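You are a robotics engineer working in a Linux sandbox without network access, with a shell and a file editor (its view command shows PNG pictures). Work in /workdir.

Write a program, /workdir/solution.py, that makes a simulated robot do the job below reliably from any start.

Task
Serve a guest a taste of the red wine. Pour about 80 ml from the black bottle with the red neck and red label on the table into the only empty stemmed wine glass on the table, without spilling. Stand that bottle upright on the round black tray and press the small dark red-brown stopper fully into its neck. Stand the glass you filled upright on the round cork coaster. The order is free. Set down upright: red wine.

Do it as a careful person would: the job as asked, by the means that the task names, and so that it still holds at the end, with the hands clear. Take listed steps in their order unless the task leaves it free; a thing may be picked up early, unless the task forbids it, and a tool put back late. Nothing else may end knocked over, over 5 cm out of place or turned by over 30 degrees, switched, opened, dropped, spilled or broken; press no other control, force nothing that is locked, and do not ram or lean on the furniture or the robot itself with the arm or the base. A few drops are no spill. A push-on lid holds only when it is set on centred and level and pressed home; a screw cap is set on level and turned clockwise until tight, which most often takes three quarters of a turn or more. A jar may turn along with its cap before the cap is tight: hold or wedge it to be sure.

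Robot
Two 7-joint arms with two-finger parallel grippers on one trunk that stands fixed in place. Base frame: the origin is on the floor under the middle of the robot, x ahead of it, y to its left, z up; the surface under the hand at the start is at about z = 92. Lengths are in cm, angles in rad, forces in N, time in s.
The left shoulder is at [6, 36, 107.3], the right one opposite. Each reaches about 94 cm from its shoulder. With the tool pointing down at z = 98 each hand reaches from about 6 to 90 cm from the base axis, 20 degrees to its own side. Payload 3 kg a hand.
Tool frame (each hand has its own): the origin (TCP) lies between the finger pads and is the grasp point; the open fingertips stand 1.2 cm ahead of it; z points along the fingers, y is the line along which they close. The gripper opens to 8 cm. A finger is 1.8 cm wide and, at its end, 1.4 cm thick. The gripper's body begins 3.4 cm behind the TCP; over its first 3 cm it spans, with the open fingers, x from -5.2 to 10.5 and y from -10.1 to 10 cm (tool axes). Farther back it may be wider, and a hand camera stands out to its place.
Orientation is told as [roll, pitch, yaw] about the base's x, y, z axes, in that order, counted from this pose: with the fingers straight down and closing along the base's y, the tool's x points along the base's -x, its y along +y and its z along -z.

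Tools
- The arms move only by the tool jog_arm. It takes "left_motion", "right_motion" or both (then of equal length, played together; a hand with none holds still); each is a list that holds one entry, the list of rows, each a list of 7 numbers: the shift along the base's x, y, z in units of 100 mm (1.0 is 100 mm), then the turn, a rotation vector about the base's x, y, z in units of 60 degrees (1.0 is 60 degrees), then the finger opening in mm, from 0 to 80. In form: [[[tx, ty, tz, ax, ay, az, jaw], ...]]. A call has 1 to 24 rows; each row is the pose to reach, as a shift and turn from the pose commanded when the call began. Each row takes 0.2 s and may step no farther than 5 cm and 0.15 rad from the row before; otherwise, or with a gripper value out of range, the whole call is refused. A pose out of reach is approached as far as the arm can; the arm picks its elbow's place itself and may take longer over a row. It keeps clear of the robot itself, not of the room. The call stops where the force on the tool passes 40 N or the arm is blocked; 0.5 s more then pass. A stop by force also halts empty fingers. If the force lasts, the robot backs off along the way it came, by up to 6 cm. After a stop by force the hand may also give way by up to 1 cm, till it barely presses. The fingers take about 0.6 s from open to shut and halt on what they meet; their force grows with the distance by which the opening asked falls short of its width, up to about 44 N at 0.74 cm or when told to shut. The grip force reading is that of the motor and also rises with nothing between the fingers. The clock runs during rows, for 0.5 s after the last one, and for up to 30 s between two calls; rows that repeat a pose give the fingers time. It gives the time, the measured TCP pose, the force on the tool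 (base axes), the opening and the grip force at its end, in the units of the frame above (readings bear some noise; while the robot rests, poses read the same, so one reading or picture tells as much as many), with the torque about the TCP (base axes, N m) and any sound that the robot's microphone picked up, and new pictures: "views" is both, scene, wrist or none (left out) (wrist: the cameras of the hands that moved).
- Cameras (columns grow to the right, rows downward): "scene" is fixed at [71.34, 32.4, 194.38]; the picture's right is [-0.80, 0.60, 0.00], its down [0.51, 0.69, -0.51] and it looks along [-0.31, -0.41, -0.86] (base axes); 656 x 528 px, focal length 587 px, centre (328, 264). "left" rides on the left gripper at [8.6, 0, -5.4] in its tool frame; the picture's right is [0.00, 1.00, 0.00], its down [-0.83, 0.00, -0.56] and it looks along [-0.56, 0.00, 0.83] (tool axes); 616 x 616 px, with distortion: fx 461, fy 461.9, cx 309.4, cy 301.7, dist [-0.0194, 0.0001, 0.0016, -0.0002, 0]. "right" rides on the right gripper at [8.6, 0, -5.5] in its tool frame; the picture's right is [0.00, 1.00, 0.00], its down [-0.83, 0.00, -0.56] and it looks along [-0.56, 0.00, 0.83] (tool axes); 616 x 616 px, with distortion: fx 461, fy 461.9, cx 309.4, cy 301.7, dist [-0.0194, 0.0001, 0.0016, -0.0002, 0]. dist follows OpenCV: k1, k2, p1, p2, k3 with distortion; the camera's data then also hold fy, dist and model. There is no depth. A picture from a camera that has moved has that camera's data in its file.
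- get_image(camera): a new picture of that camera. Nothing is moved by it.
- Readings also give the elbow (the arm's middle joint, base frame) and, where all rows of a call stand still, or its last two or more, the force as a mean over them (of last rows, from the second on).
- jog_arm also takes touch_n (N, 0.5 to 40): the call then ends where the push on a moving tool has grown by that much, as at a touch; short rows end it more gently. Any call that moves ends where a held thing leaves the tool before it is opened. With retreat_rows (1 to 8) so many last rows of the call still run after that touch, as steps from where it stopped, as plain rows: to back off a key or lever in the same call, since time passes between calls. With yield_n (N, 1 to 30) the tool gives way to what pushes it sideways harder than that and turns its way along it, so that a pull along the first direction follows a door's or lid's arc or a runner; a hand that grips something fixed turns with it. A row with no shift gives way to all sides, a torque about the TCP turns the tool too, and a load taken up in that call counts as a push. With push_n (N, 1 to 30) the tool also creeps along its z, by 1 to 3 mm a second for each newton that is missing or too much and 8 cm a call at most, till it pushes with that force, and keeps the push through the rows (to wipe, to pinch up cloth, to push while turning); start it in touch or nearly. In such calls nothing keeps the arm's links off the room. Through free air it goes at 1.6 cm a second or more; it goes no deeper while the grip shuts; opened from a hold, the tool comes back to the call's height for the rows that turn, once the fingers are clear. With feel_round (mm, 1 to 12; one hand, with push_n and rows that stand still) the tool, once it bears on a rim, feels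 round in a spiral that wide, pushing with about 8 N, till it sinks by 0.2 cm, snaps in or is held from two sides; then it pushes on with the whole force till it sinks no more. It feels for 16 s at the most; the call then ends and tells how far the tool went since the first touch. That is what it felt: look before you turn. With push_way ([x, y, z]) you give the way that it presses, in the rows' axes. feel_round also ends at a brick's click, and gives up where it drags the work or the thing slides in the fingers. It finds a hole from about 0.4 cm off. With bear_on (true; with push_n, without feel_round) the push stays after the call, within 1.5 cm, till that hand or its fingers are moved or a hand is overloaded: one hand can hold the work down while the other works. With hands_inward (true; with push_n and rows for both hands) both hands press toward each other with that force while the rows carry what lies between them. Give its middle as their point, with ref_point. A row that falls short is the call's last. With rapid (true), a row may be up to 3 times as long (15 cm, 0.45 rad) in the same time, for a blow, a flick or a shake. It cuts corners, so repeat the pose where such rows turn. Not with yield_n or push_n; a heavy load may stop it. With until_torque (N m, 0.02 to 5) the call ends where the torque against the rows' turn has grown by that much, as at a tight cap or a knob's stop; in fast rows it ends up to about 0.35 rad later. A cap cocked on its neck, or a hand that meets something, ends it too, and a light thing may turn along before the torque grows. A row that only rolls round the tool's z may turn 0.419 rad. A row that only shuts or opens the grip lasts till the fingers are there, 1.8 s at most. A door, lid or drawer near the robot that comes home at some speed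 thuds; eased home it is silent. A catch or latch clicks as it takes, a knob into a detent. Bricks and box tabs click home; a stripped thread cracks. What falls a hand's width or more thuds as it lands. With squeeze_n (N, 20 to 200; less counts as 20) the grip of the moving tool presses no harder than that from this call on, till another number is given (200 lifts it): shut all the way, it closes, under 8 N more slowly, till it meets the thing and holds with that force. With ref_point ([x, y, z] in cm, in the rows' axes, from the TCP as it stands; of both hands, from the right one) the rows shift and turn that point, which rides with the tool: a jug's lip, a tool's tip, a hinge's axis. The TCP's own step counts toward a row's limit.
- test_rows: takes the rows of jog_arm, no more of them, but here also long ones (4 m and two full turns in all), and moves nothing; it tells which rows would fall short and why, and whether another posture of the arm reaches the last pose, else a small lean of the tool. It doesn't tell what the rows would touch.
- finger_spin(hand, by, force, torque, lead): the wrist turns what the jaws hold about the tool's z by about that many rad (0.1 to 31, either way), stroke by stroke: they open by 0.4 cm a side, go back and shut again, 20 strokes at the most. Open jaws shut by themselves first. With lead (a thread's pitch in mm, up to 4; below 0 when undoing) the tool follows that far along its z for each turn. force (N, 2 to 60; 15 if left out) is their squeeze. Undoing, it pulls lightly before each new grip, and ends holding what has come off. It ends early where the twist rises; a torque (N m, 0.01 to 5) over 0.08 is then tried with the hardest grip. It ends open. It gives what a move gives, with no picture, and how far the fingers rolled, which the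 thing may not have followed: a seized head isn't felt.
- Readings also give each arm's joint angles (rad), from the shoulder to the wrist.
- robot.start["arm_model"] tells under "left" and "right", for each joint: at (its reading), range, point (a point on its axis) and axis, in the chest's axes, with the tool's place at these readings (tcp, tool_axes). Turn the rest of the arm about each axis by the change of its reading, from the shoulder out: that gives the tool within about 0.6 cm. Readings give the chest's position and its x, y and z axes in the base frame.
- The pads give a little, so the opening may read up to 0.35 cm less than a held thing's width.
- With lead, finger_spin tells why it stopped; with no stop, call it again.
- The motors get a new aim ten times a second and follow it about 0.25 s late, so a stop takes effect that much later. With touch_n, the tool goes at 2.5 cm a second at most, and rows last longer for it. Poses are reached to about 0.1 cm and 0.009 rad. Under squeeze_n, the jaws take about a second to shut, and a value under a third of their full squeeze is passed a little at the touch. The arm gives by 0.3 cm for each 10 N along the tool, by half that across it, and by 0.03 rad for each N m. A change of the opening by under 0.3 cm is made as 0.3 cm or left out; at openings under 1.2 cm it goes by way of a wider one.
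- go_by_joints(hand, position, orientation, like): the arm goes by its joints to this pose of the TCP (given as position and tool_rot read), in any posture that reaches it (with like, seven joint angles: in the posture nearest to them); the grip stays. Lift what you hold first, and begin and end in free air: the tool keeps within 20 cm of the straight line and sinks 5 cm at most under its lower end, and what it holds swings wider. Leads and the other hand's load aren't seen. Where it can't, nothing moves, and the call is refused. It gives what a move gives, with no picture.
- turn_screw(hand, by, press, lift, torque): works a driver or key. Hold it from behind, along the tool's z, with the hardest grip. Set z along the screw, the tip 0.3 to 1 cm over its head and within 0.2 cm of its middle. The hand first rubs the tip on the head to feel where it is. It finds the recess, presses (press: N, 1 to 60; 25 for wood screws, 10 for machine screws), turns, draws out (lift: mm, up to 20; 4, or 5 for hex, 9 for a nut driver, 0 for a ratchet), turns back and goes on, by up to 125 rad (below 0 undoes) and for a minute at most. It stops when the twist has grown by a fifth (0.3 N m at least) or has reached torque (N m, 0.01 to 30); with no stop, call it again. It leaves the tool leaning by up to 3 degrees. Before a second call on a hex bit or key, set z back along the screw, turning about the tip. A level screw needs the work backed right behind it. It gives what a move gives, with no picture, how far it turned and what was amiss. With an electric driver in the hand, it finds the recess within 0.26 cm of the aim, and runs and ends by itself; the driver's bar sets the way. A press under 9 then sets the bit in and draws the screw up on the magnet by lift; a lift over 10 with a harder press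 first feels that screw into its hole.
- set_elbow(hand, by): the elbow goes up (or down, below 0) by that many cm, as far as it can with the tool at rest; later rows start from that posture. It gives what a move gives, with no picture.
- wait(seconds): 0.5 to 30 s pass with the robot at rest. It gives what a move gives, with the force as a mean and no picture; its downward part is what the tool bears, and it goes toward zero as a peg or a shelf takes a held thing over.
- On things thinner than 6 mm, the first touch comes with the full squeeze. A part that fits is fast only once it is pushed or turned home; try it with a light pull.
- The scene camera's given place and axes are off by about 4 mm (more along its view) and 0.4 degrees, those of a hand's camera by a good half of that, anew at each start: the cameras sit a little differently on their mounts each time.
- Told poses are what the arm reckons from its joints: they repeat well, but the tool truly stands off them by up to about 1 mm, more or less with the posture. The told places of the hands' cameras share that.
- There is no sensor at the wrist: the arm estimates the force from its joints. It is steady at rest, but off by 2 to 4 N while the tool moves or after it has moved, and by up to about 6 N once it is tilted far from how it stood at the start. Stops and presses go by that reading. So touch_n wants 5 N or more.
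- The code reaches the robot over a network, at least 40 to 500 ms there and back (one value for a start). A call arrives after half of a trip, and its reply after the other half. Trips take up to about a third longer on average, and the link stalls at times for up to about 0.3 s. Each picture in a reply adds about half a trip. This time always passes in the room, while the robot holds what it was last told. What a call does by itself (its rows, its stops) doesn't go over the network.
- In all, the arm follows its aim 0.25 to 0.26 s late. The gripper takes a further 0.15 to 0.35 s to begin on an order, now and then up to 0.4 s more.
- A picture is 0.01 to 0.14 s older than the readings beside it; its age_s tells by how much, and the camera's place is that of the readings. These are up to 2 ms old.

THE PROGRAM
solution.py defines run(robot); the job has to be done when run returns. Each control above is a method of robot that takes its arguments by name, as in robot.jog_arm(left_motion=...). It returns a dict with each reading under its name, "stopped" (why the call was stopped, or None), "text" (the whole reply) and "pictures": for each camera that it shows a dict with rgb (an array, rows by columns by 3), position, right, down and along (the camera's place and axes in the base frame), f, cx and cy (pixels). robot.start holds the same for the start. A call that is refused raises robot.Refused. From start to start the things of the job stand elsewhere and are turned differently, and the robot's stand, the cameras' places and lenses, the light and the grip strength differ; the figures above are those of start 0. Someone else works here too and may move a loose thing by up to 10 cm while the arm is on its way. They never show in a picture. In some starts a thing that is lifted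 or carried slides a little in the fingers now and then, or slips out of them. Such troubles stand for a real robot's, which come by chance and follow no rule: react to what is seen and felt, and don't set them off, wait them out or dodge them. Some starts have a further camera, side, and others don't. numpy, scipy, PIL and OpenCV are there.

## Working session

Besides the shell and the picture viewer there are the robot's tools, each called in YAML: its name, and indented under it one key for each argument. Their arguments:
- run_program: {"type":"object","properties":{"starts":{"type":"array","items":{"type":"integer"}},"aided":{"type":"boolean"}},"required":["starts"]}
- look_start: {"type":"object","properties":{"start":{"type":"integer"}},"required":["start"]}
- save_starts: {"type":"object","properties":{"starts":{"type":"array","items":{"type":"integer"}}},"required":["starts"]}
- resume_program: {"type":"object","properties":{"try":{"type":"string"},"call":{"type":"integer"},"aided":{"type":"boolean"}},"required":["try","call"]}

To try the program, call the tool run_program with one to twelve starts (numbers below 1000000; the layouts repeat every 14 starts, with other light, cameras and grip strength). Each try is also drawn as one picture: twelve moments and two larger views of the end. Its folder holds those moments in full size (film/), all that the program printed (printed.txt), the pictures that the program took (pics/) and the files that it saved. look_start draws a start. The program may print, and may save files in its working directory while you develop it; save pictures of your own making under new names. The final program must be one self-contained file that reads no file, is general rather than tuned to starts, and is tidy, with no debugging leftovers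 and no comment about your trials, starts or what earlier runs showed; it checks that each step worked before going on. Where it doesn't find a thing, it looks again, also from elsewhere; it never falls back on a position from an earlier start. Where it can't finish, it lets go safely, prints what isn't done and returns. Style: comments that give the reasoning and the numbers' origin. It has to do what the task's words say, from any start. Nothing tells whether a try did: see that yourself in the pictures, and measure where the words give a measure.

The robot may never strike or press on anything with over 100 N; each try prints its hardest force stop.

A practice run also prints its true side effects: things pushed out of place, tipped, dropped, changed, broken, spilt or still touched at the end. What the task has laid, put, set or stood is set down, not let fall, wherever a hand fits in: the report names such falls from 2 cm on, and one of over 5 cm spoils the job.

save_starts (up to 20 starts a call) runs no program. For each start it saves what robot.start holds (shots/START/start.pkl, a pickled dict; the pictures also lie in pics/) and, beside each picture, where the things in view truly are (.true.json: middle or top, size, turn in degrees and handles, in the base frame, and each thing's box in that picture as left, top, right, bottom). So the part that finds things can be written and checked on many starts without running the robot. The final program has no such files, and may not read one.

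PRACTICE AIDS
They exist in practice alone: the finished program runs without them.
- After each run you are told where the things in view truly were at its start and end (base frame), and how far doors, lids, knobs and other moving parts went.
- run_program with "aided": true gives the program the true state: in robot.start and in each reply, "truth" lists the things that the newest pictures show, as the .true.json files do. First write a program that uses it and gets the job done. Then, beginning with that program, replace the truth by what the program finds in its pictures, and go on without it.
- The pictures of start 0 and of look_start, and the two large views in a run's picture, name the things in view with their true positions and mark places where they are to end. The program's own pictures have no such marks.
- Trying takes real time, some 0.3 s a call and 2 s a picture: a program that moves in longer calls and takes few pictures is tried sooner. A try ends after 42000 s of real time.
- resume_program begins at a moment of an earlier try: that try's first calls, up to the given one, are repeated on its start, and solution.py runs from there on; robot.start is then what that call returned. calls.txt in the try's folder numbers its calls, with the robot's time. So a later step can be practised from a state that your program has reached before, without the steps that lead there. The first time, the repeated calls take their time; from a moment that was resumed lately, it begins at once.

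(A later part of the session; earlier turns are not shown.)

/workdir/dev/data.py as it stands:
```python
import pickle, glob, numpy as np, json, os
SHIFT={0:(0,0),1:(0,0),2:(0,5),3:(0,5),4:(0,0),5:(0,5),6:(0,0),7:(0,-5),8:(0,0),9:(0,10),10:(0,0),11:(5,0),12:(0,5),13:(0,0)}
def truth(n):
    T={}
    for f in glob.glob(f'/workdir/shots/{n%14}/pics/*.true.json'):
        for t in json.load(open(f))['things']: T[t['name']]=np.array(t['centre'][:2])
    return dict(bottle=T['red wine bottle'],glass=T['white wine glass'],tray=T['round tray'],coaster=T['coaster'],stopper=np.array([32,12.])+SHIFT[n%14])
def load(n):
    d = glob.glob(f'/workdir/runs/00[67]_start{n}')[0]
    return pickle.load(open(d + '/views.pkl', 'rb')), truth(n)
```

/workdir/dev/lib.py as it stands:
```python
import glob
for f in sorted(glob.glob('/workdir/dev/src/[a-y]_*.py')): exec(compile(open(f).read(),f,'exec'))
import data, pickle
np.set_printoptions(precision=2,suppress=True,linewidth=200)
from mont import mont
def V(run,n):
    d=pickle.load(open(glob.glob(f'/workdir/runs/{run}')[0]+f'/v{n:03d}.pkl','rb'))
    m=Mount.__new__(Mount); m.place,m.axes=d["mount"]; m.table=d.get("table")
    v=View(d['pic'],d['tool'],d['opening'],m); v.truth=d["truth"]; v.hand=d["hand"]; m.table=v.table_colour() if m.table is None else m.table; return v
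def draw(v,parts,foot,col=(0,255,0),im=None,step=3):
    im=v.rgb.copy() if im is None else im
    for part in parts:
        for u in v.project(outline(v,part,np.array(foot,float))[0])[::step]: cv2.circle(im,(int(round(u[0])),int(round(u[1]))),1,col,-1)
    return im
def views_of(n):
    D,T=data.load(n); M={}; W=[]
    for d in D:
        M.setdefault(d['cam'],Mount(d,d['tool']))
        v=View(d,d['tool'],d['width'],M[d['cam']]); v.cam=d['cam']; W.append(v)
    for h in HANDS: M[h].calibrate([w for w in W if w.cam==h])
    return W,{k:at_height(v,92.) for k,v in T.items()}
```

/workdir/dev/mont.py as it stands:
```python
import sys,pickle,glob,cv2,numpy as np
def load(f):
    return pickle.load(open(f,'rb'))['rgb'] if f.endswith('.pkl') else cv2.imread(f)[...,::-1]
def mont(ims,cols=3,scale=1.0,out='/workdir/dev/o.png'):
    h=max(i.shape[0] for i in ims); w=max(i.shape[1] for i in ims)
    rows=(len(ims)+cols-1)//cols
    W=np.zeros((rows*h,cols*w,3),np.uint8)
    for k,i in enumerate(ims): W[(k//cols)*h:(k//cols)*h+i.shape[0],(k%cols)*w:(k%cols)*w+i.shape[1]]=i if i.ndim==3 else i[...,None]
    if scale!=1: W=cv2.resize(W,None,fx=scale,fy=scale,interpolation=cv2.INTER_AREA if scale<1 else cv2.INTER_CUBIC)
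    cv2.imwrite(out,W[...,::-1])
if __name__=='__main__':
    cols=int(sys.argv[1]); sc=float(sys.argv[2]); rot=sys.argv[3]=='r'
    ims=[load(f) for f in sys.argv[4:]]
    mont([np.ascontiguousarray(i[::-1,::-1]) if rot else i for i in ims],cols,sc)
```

```bash
cd /workdir/runs; for n in 0 4 5 11 1 7 9 12; do echo "=== $n"; grep -n -E 'rest|TROUBLE|KNOCK|squeeze|STEP (del|sur)' 022_start$n/log.txt | cut -c1-150 | sed -n '4,30p'; done
```

```text
=== 0
66:   v025 rest [32.11 12.2  92.    0.    0.  ] score 0.791  true [32. 12. 92.  0.]
74: 149.3 jog_ l [31.98 12.13 94.79] q[ 0.7 -0.4  0.1  2.8  0.   0.7  0.2] F[ 0.  2. -1.] w3.2 {'squeeze_n': 200}   
80:KNOCKED
86:   v030 rest [ 38.85   6.57  92.4   67.   150.  ] score 0.389 NOT FOUND true [32.  12.1 98.   0. ]
96: 191.9 jog_ l [ 51.32   9.94 112.91] q[ 0.6 -0.3 -0.1  2.4  0.2  0.5 -3.6] F[0. 1. 0.] w7.36 {'squeeze_n': 25}   
122: 243.5 jog_ r [ 49.12  -3.45 121.92] q[ 0.7 -0.4  0.   2.4 -1.8  0.6 -1.2] F[ 2. -3.  2.] w2.96 {'squeeze_n': 200}   
139:STEP survey 263.9 wall 10:48:49
160:   v057 rest [38.95  6.98 92.4   0.    0.  ] score 0.365 NOT FOUND true [39.4  6.3 91.5 46. ]
161:TROUBLE no hand can bring the stopper to its place
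165:STEP survey 311.0 wall 10:49:58
183:   v064 rest [ 38.93   6.55  92.4   67.   150.  ] score 0.358 NOT FOUND true [39.4  6.3 91.5 46. ]
184:TROUBLE no hand can bring the stopper to its place
188:STEP survey 348.2 wall 10:50:48
206:   v071 rest [ 38.89   6.48  92.4   67.   150.  ] score 0.386 NOT FOUND true [39.4  6.3 91.5 46. ]
207:TROUBLE no hand can bring the stopper to its place
211:STEP survey 388.7 wall 10:51:42
231:   v079 rest [ 38.95   6.53  92.4   67.   150.  ] score 0.424 NOT FOUND true [39.4  6.3 91.5 46. ]
232:TROUBLE no hand can bring the stopper to its place
236:STEP survey 434.2 wall 10:52:41
254:   v086 rest [ 38.98   6.57  92.4   67.   160.  ] score 0.398 NOT FOUND true [39.4  6.3 91.5 46. ]
255:TROUBLE no hand can bring the stopper to its place
259:STEP survey 472.4 wall 10:53:33
273:STEP deliver 500.1 wall 10:54:12
284: 526.1 jog_ r [ 56.67   0.1  121.94] q[ 0.6 -0.1  0.1  2.2 -1.8  0.6 -1.1] F[ 2. -1.  0.] w2.96 {'squeeze_n': 200}   
=== 4
41:STEP survey 90.8 wall 10:43:00
63: 138.0 jog_ r [ 75.68 -29.95 121.49] q[ 0.2  0.1  0.   1.8 -1.6  0.9 -1.2] F[ 1. -3.  2.] w2.93 {'squeeze_n': 200}   
81:   v029 rest [32.24 12.07 92.    0.    0.  ] score 0.708  true [32. 12. 92.  0.]
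89: 193.5 jog_ l [32.06 11.98 94.79] q[ 0.6 -0.3  0.1  2.8  0.3  0.8  0.8] F[-2. -2.  1.] w3.19 {'squeeze_n': 200}   
95:KNOCKED
101:   v034 rest [44.09 15.97 92.4  90.    0.  ] score 0.729  true [31.9 11.9 98.   0. ]
109: 236.0 jog_ l [ 51.94  21.24 112.92] q[ 0.5 -0.5 -0.2  2.6  0.1  0.5 -3.5] F[-3. -2.  1.] w7.5 {'squeeze_n': 25}   
135: 291.6 jog_ r [ 51.63   7.64 121.88] q[ 0.8 -0.1  0.1  2.1 -1.8  0.6 -1.2] F[ 2. -5.  1.] w2.9 {'squeeze_n': 200}   
152:   v053 rest [43.89 15.71 92.4  90.    0.  ] score 0.731  true [43.  15.8 92.3 90. ]
154: 330.0 jog_ l [43.93 15.73 94.19] q[ 0.5 -0.1 -0.   2.6 -0.   0.7 -2.6] F[-3. -0.  1.] w3.06 {'squeeze_n': 200}   
166:   v054 rest [ 74.37 -10.87  92.    67.   350.  ] score 0.667  true [ 73.7 -10.4  90.7  67. ]
170:   v055 rest [ 74.56 -10.63  92.    67.   350.  ] score 0.709  true [ 73.7 -10.4  90.7  67. ]
172: 380.4 jog_ r [ 74.54 -10.64  93.75] q[ 0.3  0.6  0.1  1.6 -0.3  0.7 -2.4] F[ 1. -0.  1.] w3.04 {'squeeze_n': 200}   
179:   v056 rest [74.62 -7.68 92.   67.   10.  ] score 0.670  true [73.8 -7.7 90.7 67. ]
182:   v057 rest [74.63 -7.59 92.   67.   10.  ] score 0.747  true [73.8 -7.7 90.7 67. ]
184: 420.1 jog_ r [74.64 -7.54 93.74] q[ 0.4  0.6  0.   1.6 -0.1  0.7 -2.8] F[ 0. -1.  1.] w3.06 {'squeeze_n': 200}   
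191:   v058 rest [74.39 -7.08 92.   67.   20.  ] score 0.663  true [73.7 -7.3 90.7 67. ]
194:   v059 rest [74.45 -6.99 92.   67.   20.  ] score 0.741  true [73.7 -7.3 90.7 67. ]
196: 459.6 jog_ r [74.48 -7.03 93.85] q[ 0.4  0.6  0.   1.6 -0.1  0.7 -3.1] F[ 1. -0.  2.] w3.04 {'squeeze_n': 200}   
203:   v060 rest [74.8  -8.45 92.   67.    0.  ] score 0.656  true [74.  -8.3 90.7 67. ]
206:   v061 rest [74.8  -8.37 92.   67.    0.  ] score 0.728  true [74.  -8.3 90.7 67. ]
208: 499.4 jog_ r [74.79 -8.38 93.79] q[ 0.3  0.6  0.1  1.6 -0.2  0.7 -2.6] F[-0. -1.  1.] w3.08 {'squeeze_n': 200}   
215:   v062 rest [74.65 -7.77 92.   67.   10.  ] score 0.656  true [73.9 -7.8 90.7 67. ]
218:   v063 rest [74.67 -7.69 92.   67.   10.  ] score 0.754  true [73.9 -7.8 90.7 67. ]
220: 539.6 jog_ r [74.59 -7.7  93.84] q[ 0.4  0.6  0.   1.6 -0.1  0.7 -2.9] F[1. 0. 1.] w3.06 {'squeeze_n': 200}   
227:   v064 rest [74.56 -7.07 92.   67.   20.  ] score 0.691  true [73.8 -7.3 90.7 67. ]
230:   v065 rest [74.58 -6.98 92.   67.   20.  ] score 0.749  true [73.8 -7.3 90.7 67. ]
=== 5
67:   v025 rest [31.79 16.96 92.    0.    0.  ] score 0.723  true [32. 17. 92.  0.]
75: 147.1 jog_ l [31.96 16.95 94.78] q[ 0.6 -0.4  0.1  2.8  0.1  0.9  0.2] F[-2. -0.  1.] w3.19 {'squeeze_n': 200}   
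81:KNOCKED
87:   v030 rest [ 29.94  12.84  92.   180.     0.  ] score 0.346 NOT FOUND true [32.  17.  98.1  0. ]
91:STEP survey 171.2 wall 10:46:46
105:   v036 rest [ 30.05  12.9   92.   180.     0.  ] score 0.306 NOT FOUND true [32.  17.  98.1  0. ]
112:TROUBLE the stopper isn't to be seen under the hand
117:STEP survey 215.9 wall 10:48:47
131:   v045 rest [ 30.02  12.89  92.   180.     0.  ] score 0.329 NOT FOUND true [ 30.3  13.   92.  180. ]
138:TROUBLE the stopper isn't to be seen under the hand
143:STEP survey 260.9 wall 10:50:53
159:   v055 rest [ 30.02  12.86  92.   180.     0.  ] score 0.319 NOT FOUND true [ 30.3  13.   92.  180. ]
166:TROUBLE the stopper isn't to be seen under the hand
171:STEP survey 312.2 wall 10:53:17
185:   v064 rest [ 29.98  12.8   92.   180.     0.  ] score 0.279 NOT FOUND true [ 30.3  13.   92.  180. ]
194:TROUBLE the stopper isn't to be seen under the hand
199:STEP survey 361.2 wall 10:56:25
213:   v074 rest [ 29.98  12.79  92.   180.     0.  ] score 0.274 NOT FOUND true [ 30.3  13.   92.  180. ]
220:TROUBLE the stopper isn't to be seen under the hand
225:STEP survey 405.7 wall 10:58:13
236:STEP deliver 423.7 wall 10:58:58
246: 448.7 jog_ l [ 53.51  20.67 112.89] q[ 1.1 -0.6 -0.8  2.5 -0.4  0.6 -3.1] F[-1. -0.  1.] w7.44 {'squeeze_n': 25}   
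271: 493.2 jog_ r [ 52.46   6.93 121.86] q[ 0.8 -0.1  0.   2.1 -1.8  0.6 -1.2] F[-1.  2.  1.] w2.98 {'squeeze_n': 200}   
=== 11
63:   v025 rest [37.01 11.98 92.    0.    0.  ] score 0.667  true [37. 12. 92.  0.]
71: 146.8 jog_ l [37.06 11.99 94.8 ] q[ 0.6 -0.2  0.1  2.6  0.   0.9 -0. ] F[0. 1. 1.] w3.16 {'squeeze_n': 200}   
77:KNOCKED
83:   v030 rest [ 39.24  12.13  92.    67.   140.  ] score 0.601  true [37. 12. 98.  1.]
86:   v031 rest [ 39.28  12.16  92.    67.   140.  ] score 0.773  true [39.9 11.6 90.7 67. ]
88: 184.1 jog_ l [39.27 12.22 93.77] q[ 0.6 -0.2  0.   2.8  0.   0.4 -0.1] F[-0. -1.  1.] w3.13 {'squeeze_n': 200}   
97:   v032 rest [ 45.84 -23.03  92.     0.     0.  ] score 0.914  true [ 46.  -23.1  92.    0. ]
106: 241.8 jog_ r [ 46.12 -23.05  94.78] q[ 0.3 -0.2  0.   2.6  0.   0.7 -0. ] F[ 0.  1. -0.] w3.16 {'squeeze_n': 200}   
112:KNOCKED
119:   v037 rest [ 50.39 -14.05  92.    67.   200.  ] score 0.585  true [ 46.  -23.2  98.1   0. ]
123:   v038 rest [ 50.17 -13.98  92.    67.   200.  ] score 0.876  true [ 51.  -13.8  91.1  67. ]
125: 287.8 jog_ l [ 50.2  -13.99  93.73] q[ 0.9  0.5 -0.   1.8 -0.5  0.8  1.6] F[-3.  0.  2.] w3.13 {'squeeze_n': 200}   
134:   v039 rest [ 45.9  -19.91  92.     0.     0.  ] score 0.906  true [ 46.  -19.9  92.    0. ]
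141:TROUBLE the stopper isn't to be seen under the hand
145:STEP survey 352.7 wall 10:56:13
161:   v047 rest [ 46.23 -19.98  92.     0.     0.  ] score 0.746  true [ 46.  -19.9  92.    0. ]
169:TROUBLE the stopper isn't to be seen under the hand
173:STEP survey 429.1 wall 10:59:15
189:   v055 rest [ 46.29 -19.92  92.     0.     0.  ] score 0.649  true [ 46.  -19.9  92.    0. ]
201:TROUBLE the stopper isn't to be seen under the hand
205:STEP survey 529.5 wall 11:03:14
221:   v065 rest [ 46.19 -19.98  92.     0.     0.  ] score 0.678  true [ 46.  -19.9  92.    0. ]
233:TROUBLE the stopper isn't to be seen under the hand
237:STEP survey 612.6 wall 11:06:26
255:   v075 rest [ 46.2  -19.95  92.     0.     0.  ] score 0.778  true [ 46.  -19.9  92.    0. ]
263:TROUBLE the stopper isn't to be seen under the hand
267:STEP survey 686.2 wall 11:10:01
=== 1
62:   v025 rest [32.13 11.76 92.    0.    0.  ] score 0.648  true [32. 12. 92.  0.]
70: 132.8 jog_ l [32.02 12.02 94.8 ] q[ 0.7 -0.4  0.1  2.8  0.   0.7  0.2] F[1. 0. 0.] w3.17 {'squeeze_n': 200}   
76:KNOCKED
82:   v030 rest [ 36.7   13.61  92.    90.   340.  ] score 0.632  true [32. 12. 98.  0.]
85:   v031 rest [ 36.4   13.93  92.    90.   330.  ] score 0.685  true [35.7 14.4 91.4 90. ]
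87: 170.7 jog_ l [36.39 13.92 93.77] q[ 0.6 -0.1  0.   2.5  0.   1.1 -3.1] F[ 2. -0.  2.] w3.09 {'squeeze_n': 200}   
94:   v032 rest [30.46  0.87 92.    0.    0.  ] score 0.904  true [30.8  1.  92.   0. ]
102: 212.7 jog_ l [30.67  0.93 94.78] q[ 0.9 -0.2  0.1  2.6  0.   0.7  0.2] F[ 2. -0.  1.] w3.17 {'squeeze_n': 200}   
108:KNOCKED
115:   v037 rest [ 30.74   0.76  92.    67.   140.  ] score 0.643  true [30.8  0.9 97.9  1. ]
118:   v038 rest [ 30.85   0.98  92.    67.   140.  ] score 0.750  true [31.5  0.4 90.8 67. ]
120: 249.3 jog_ l [30.76  0.93 93.7 ] q[ 1.  -0.2 -0.   2.7 -0.1  0.4  0.4] F[ 1. -1.  0.] w3.15 {'squeeze_n': 200}   
127:   v039 rest [30.72  0.94 92.    0.    0.  ] score 0.905  true [31.  1. 92.  0.]
135: 293.1 jog_ l [31.08  1.04 94.81] q[ 0.8 -0.2  0.1  2.6  0.   0.7  0.2] F[ 1. -0.  0.] w3.2 {'squeeze_n': 200}   
161:STEP deliver 328.0 wall 10:54:16
169: 348.4 jog_ l [ 53.73  15.66 112.89] q[ 0.5 -0.3 -0.1  2.5  0.2  0.5 -3.6] F[ 1. -2.  1.] w7.36 {'squeeze_n': 25}   
193: 396.0 jog_ r [ 52.32   1.91 121.85] q[ 0.7 -0.2  0.   2.2 -1.8  0.6 -1.1] F[-0. -1.  0.] w2.91 {'squeeze_n': 200}   
=== 7
67:   v025 rest [31.98  6.93 92.    0.    0.  ] score 0.626  true [32.  7. 92.  0.]
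75: 142.6 jog_ l [31.93  6.98 94.78] q[ 0.8 -0.3  0.1  2.7  0.   0.7  0.2] F[ 2.  0. -1.] w3.14 {'squeeze_n': 200}   
81:KNOCKED
87:   v030 rest [ 35.06   7.49  92.    67.   140.  ] score 0.424 NOT FOUND true [32.1  7.  98.   1. ]
104: 197.7 jog_ l [33.87  8.05 94.82] q[ 0.7 -0.3  0.   2.7  0.   0.7  0.3] F[ 1. -0.  1.] w3.05 {'squeeze_n': 200}   
110:KNOCKED
117:   v039 rest [ 33.1    5.67  92.    90.   140.  ] score 0.549  true [35.8  7.  96.8 69. ]
120:   v040 rest [ 33.2    5.73  92.    90.   150.  ] score 0.489  true [33.9  5.3 90.9 75. ]
122: 235.3 jog_ l [33.2   5.7  93.77] q[ 0.7 -0.2  0.2  2.8 -0.1  0.4  0.4] F[ 2.  0. -0.] w3.1 {'squeeze_n': 200}   
129:   v041 rest [33.59  4.09 92.    0.    0.  ] score 0.908  true [33.8  4.  92.   0. ]
137: 278.3 jog_ l [33.81  3.86 94.76] q[ 0.8 -0.2  0.1  2.6  0.   0.7  0.3] F[1. 0. 0.] w3.19 {'squeeze_n': 200}   
159:STEP deliver 310.6 wall 10:53:34
170: 333.9 jog_ l [ 63.02  15.12 112.95] q[ 1.8 -0.7 -1.4  2.3 -0.6  0.4 -3.3] F[ 3. -2.  3.] w7.44 {'squeeze_n': 25}   
194: 381.8 jog_ r [ 59.97   2.06 121.88] q[ 0.6 -0.   0.   2.  -1.8  0.6 -1.2] F[-1.  3.  1.] w2.93 {'squeeze_n': 200}   
=== 9
64:   v025 rest [32.17 22.23 92.    0.    0.  ] score 0.710  true [32. 22. 92.  0.]
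72: 166.4 jog_ l [32.05 22.06 94.79] q[ 0.4 -0.5  0.   2.9  0.1  0.9  0.2] F[-2.  1.  1.] w3.15 {'squeeze_n': 200}   
78:KNOCKED
84:   v030 rest [ 36.18  24.45  92.    67.   350.  ] score 0.718  true [32. 22. 98.  0.]
87:   v031 rest [ 36.06  24.1   92.    67.   350.  ] score 0.698  true [35.3 24.3 91.  67. ]
89: 208.6 jog_ l [36.07 24.05 93.8 ] q[ 0.4 -0.4 -0.   2.8  0.   0.9 -3. ] F[-1.  1.  0.] w3.14 {'squeeze_n': 200}   
96:   v032 rest [43.08  0.94 92.    0.    0.  ] score 0.944  true [43.  1. 92.  0.]
104: 255.3 jog_ l [43.05  1.01 94.73] q[ 0.7  0.1  0.1  2.3 -0.   0.7  0.3] F[-1.  1.  2.] w3.18 {'squeeze_n': 200}   
110:KNOCKED
117:   v037 rest [ 44.81   2.48  92.    67.   150.  ] score 0.635  true [43.   1.1 98.1  0. ]
120:   v038 rest [ 44.77   2.27  92.    67.   150.  ] score 0.819  true [45.5  1.8 90.7 67. ]
122: 296.5 jog_ l [44.77  2.29 93.78] q[ 0.6  0.   0.1  2.5 -0.1  0.5  0.3] F[-0. -0.  0.] w3.15 {'squeeze_n': 200}   
129:   v039 rest [43.03  0.97 92.    0.    0.  ] score 0.939  true [43.  1. 92.  0.]
137: 345.5 jog_ l [42.95  1.02 94.86] q[ 0.6  0.1  0.2  2.3 -0.   0.7  0.3] F[-2.  1.  1.] w3.18 {'squeeze_n': 200}   
161:STEP deliver 382.6 wall 10:57:20
169: 404.8 jog_ l [ 55.04  27.92 112.92] q[ 0.9 -0.6 -0.8  2.5 -0.5  0.6 -3.1] F[0. 1. 0.] w7.5 {'squeeze_n': 25}   
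192: 454.8 jog_ r [ 54.72  14.15 121.84] q[ 0.8  0.1  0.1  1.9 -1.8  0.6 -1.2] F[ 0.  0. -0.] w2.98 {'squeeze_n': 200}   
=== 12
62:   v025 rest [32.12 17.13 92.    0.    0.  ] score 0.676  true [32. 17. 92.  0.]
70: 134.3 jog_ l [31.97 16.96 94.8 ] q[ 0.5 -0.4  0.1  2.8  0.1  0.9  0.4] F[-2. -1.  2.] w3.17 {'squeeze_n': 200}   
76:KNOCKED
82:   v030 rest [32.04 17.15 92.   67.    0.  ] score 0.665  true [32. 17. 98.  0.]
86:   v031 rest [ 31.83  17.01  92.    67.   350.  ] score 0.702  true [31.1 17.1 91.2 67. ]
88: 177.0 jog_ r [31.86 17.04 93.78] q[ 1.1  0.3 -0.   2.   0.   0.8 -1.9] F[-1.  1.  0.] w3.17 {'squeeze_n': 200}   
95:   v032 rest [27.86 12.68 92.    0.    0.  ] score 0.729  true [27.9 12.5 92.   0. ]
104: 226.5 jog_ l [27.83 12.49 94.83] q[ 0.8 -0.4  0.   2.8  0.   0.9 -0. ] F[-1. -0.  2.] w3.17 {'squeeze_n': 200}   
110:KNOCKED
117:   v037 rest [ 32.29  11.76  92.    67.   320.  ] score 0.663  true [27.8 12.6 97.9  0. ]
120:   v038 rest [ 32.12  11.61  92.    67.   310.  ] score 0.657  true [31.6 12.3 91.  67. ]
122: 263.7 jog_ l [32.13 11.62 93.82] q[ 0.8 -0.3 -0.1  2.7 -0.   0.9 -3.2] F[-1. -0.  1.] w3.14 {'squeeze_n': 200}   
129:   v039 rest [31.    0.85 92.    0.    0.  ] score 0.914  true [31.  1. 92.  0.]
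137: 305.7 jog_ l [31.05  0.95 94.79] q[ 0.8 -0.2  0.1  2.6  0.   0.7  0.2] F[0. 2. 1.] w3.19 {'squeeze_n': 200}   
163:STEP deliver 340.6 wall 10:55:04
173: 362.8 jog_ l [ 50.98  21.99 112.91] q[ 0.4 -0.5 -0.2  2.6  0.1  0.5 -3.5] F[1. 1. 0.] w7.37 {'squeeze_n': 25}   
196: 408.1 jog_ r [ 50.58   8.71 121.88] q[ 0.8 -0.1  0.1  2.1 -1.8  0.6 -1.2] F[-2.  2. -0.] w2.95 {'squeeze_n': 200}   
```

```bash
cd /workdir/dev; sed -n 33,42p ../runs/022_start4/log.txt | cut -c1-200; echo ...; sed -n 150,168p ../runs/022_start4/log.txt | cut -c1-200; echo; grep -n -m3 -B6 'met something' ../runs/022_start4/log.txt | cut -c1-200; echo; sed -n 134,142p ../runs/022_start11/log.txt | cut -c1-200;  sed -n 161,170p ../runs/022_start11/log.txt | cut -c1-200; python3 - <<'E'
from lib import *
for k in range(50,72):
    v=V('022_start4',k); print(k,v.truth['bottle'])
mont([V('022_start11',40).rgb,V('022_start11',41).rgb,V('022_start11',42).rgb,V('022_start5',30).rgb,V('022_start0',30).rgb,V('022_start7',30).rgb],3,.9)
E
```

```text
  83.8 jog_ r [ 49.73  18.15 138.02] q[ 0.7  0.3  0.3  1.1 -0.2  1.3 -2.8] F[ 1. -1.  1.] w8.01    
  87.0 swing2 r ok [ 53.11 -14.41 142.     0.    90.   267.91] q[ 0.5  0.2 -0.   0.9  0.   2.1 -1.2] like[ 0.4  0.2  0.   0.9 -0.   2.1 -1.2]
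   v014 tray [52.11 13.58 92.  ] score 0.438  err [ 0.01 -0.02  0.  ] 0.0
   v014 glass [52.16 21.47 92.4 ] score 0.011 NOT FOUND err [-0.04  0.17  0.  ] 0.0
TROUBLE the glass isn't to be seen where it was
STEP let_go 88.1 wall 10:42:54
  89.8 jog_ r [ 53.1  -14.42 141.98] q[ 0.5  0.2 -0.   0.9  0.   2.1 -1.2] F[1. 1. 0.] w8.01    
  90.8 jog_ l [ 24.84  71.35 137.98] q[-1.  -0.7 -0.1  2.1 -0.1  1.2 -3.1] F[-3. -1. -0.] w8.01    
STEP survey 90.8 wall 10:43:00
  94.3 swing2 r ok [ 24.79 -71.32 138.   -62.    60.   180.  ] q[-1.  -0.7 -0.1  2.1 -0.1  1.2 -3.1] like[-1.  -0.7 -0.   2.1 -0.   1.2 -3.1]
...
 316.4 swing2 l ok [ 44.09  15.97 138.4    0.    90.   180.  ] q[ 0.5 -0.3 -0.   1.5 -0.   1.9 -2.7] like[ 0.5 -0.3  0.   1.5  0.   1.9 -2.7]
 320.5 jog_ l [ 44.05  15.97 106.2 ] q[ 0.5 -0.3 -0.   2.5  0.   1.  -2.7] F[-2. -1.  3.] w8.01    
   v053 rest [43.89 15.71 92.4  90.    0.  ] score 0.731  true [43.  15.8 92.3 90. ]
 328.3 jog_ l [43.93 15.73 94.18] q[ 0.5 -0.1 -0.   2.6 -0.   0.7 -2.6] F[-3. -0.  1.] w5.61 {'touch_n': 7}   
 330.0 jog_ l [43.93 15.73 94.19] q[ 0.5 -0.1 -0.   2.6 -0.   0.7 -2.6] F[-3. -0.  1.] w3.06 {'squeeze_n': 200}   
 335.2 jog_ l [ 44.05  15.94 138.39] q[ 0.5 -0.3 -0.   1.5 -0.   1.9 -2.7] F[-4.  0. -0.] w3.04    
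 337.2 swing1 l ok [ 62.6    3.01 138.19  -3.23  58.64 182.73] q[ 0.5  0.1  0.1  1.3 -0.3  1.3 -2.6] like[ 0.5  0.1  0.1  1.3 -0.3  1.3 -2.6]
 338.8 swing0 l ok [ 68.78  -4.51 138.12 -10.89  44.39 181.64] q[ 0.5  0.3  0.2  1.2 -0.5  1.  -2.6] like[ 0.5  0.3  0.2  1.2 -0.5  1.  -2.6]
 340.0 swing0 l ok [ 73.   -11.   138.   -20.05  31.   180.  ] q[ 0.5  0.5  0.3  1.  -0.6  0.7 -2.6] like[ 0.5  0.5  0.3  1.  -0.6  0.7 -2.6]
 340.0 swing1 l ok [ 73.   -11.   138.   -20.05  31.   180.  ] q[ 0.5  0.5  0.3  1.  -0.6  0.7 -2.6] like[ 0.5  0.5  0.3  1.  -0.6  0.7 -2.6]
 340.0 swing2 l ok [ 73.   -11.   138.   -20.05  31.   180.  ] q[ 0.5  0.5  0.3  1.  -0.6  0.7 -2.6] like[ 0.5  0.5  0.3  1.  -0.6  0.7 -2.6]
 344.9 jog_ l [ 73.02 -11.04  96.58] q[ 0.8  0.8 -0.3  1.4 -1.7  0.1 -1.2] F[-4.  2. -1.] w3.04    [('heard', 'thud, thud, thud, thud')]
 347.0 jog_ l [ 73.09 -11.05  95.31] q[ 0.8  0.8 -0.3  1.4 -1.8  0.1 -1.1] F[-5.  2.  2.] w3.04 {'touch_n': 5} stopped in row 7 (left hand): the force on the tool changed by as much as was asked; the 
 349.5 jog_ l [ 73.05 -11.    95.32] q[ 0.8  0.8 -0.3  1.4 -1.8  0.1 -1.1] F[-5.  2.  1.] w3.04 {'touch_n': 5} stopped in row 3 (left hand): the force on the tool changed by as much as was asked; the 
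 352.3 jog_ l [ 73.05 -11.02  95.33] q[ 0.8  0.8 -0.3  1.4 -1.8  0.1 -1.1] F[-4.  2.  1.] w7.99    
 356.0 jog_ l [ 72.95 -10.97 137.99] q[ 0.4  0.5  0.3  1.  -0.6  0.7 -2.6] F[-3.  2. -3.] w7.99    
   v054 rest [ 74.37 -10.87  92.    67.   350.  ] score 0.667  true [ 73.7 -10.4  90.7  67. ]
 363.6 swing2 l ok [ 24.79  71.32 138.    62.    60.   180.  ] q[-1.  -0.7 -0.1  2.1 -0.1  1.2 -3.1] like[-1.  -0.7 -0.   2.1 -0.   1.2 -3.1]
 366.8 swing2 r ok [ 74.37 -10.87 138.   -10.    50.   180.  ] q[ 0.4  0.3  0.1  1.1 -0.4  1.2 -2.5] like[ 0.4  0.3  0.   1.1 -0.4  1.2 -2.5]


   v039 rest [ 45.9  -19.91  92.     0.     0.  ] score 0.906  true [ 46.  -19.9  92.    0. ]
 325.3 swing2 l ok [ 41.25 -13.4  138.   -54.49  70.   360.  ] q[ 0.9  0.   0.1  1.3 -0.   1.4  0. ] like[ 0.8  0.   0.2  1.3 -0.   1.4  0. ]
 327.0 jog_ l [ 45.92 -19.92 138.02] q[ 0.9  0.4  0.1  0.8 -0.1  1.6  0. ] F[1. 1. 2.] w7.95    
   v040 stopper [ 55.11 -27.07  92.  ] score 0.068  err [ 9.11 -7.17  0.  ] 0.0
 343.8 swing2 l ok [ 24.79  71.32 138.    62.    60.   180.  ] q[-1.  -0.7 -0.1  2.1 -0.1  1.2 -3.1] like[-1.  -0.7 -0.   2.1 -0.   1.2 -3.1]
 349.2 swing2 r ok [ 55.11 -27.07 138.    -4.69  70.   360.  ] q[ 0.2 -0.3  0.   1.7 -0.1  1.4  0.3] like[ 0.2 -0.3  0.   1.7 -0.1  1.4  0.3]
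   v041 stopper [ 41.25 -40.93  92.  ] score 0.000 NOT FOUND err [ -4.75 -21.03   0.  ] 0.0
TROUBLE the stopper isn't to be seen under the hand
STEP let_go 350.3 wall 10:56:08
   v047 rest [ 46.23 -19.98  92.     0.     0.  ] score 0.746  true [ 46.  -19.9  92.    0. ]
 396.4 swing2 r ok [ 24.79 -71.32 138.   -62.    60.   180.  ] q[-1.  -0.7 -0.1  2.1 -0.1  1.2 -3.1] like[-1.  -0.7 -0.   2.1 -0.   1.2 -3.1]
 401.4 swing2 l ok [ 41.57 -13.48 138.   -69.3   70.     0.  ] q[ 0.6  0.1  0.3  1.3  0.1  1.4 -0.3] like[ 0.8  0.1  0.1  1.3  0.1  1.4 -0.3]
 403.0 jog_ l [ 46.25 -19.99 138.05] q[ 0.8  0.5  0.3  0.7 -0.1  1.7 -0.2] F[1. 1. 1.] w7.95    
   v048 stopper [ 58.18 -28.14  92.  ] score 0.069  err [12.18 -8.24  0.  ] 0.0
 422.0 swing2 l ok [ 24.79  71.32 138.    62.    60.   180.  ] q[-1.  -0.7 -0.1  2.1 -0.1  1.2 -3.1] like[-1.  -0.7 -0.   2.1 -0.   1.2 -3.1]
 425.5 swing2 r ok [ 58.18 -28.14 138.    68.57  70.   360.  ] q[ 0.2 -0.1 -0.1  1.4  0.3  1.6 -1.1] like[ 0.3 -0.1 -0.2  1.4  0.3  1.6 -1.1]
   v049 stopper [ 44.32 -42.    92.  ] score 0.000 NOT FOUND err [ -1.68 -22.1    0.  ] 0.0
TROUBLE the stopper isn't to be seen under the hand
STEP let_go 426.6 wall 10:59:11
50 [51.8  7.7 94.5  0. ]
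51 [59.1 11.8 94.5  0. ]
52 [59.2 11.9 92.4  0. ]
53 [59.2 11.9 92.4  0. ]
54 [74.5 21.  89.7 99. ]
55 [74.5 21.  89.7 99. ]
56 [74.5 21.  89.7 99. ]
57 [74.5 21.  89.7 99. ]
58 [74.5 21.  89.7 99. ]
59 [74.5 21.  89.7 99. ]
60 [74.6 21.  89.7 99. ]
61 [74.6 21.  89.7 99. ]
62 [74.6 21.  89.7 98. ]
63 [74.6 21.  89.7 98. ]
64 [74.6 20.9 89.7 98. ]
65 [74.6 20.9 89.7 98. ]
66 [74.6 20.9 89.7 98. ]
67 [74.6 20.9 89.7 98. ]
68 [74.6 20.9 89.7 98. ]
69 [74.6 20.9 89.7 98. ]
70 [74.6 20.9 89.7 98. ]
71 [74.6 20.9 89.7 98. ]
```

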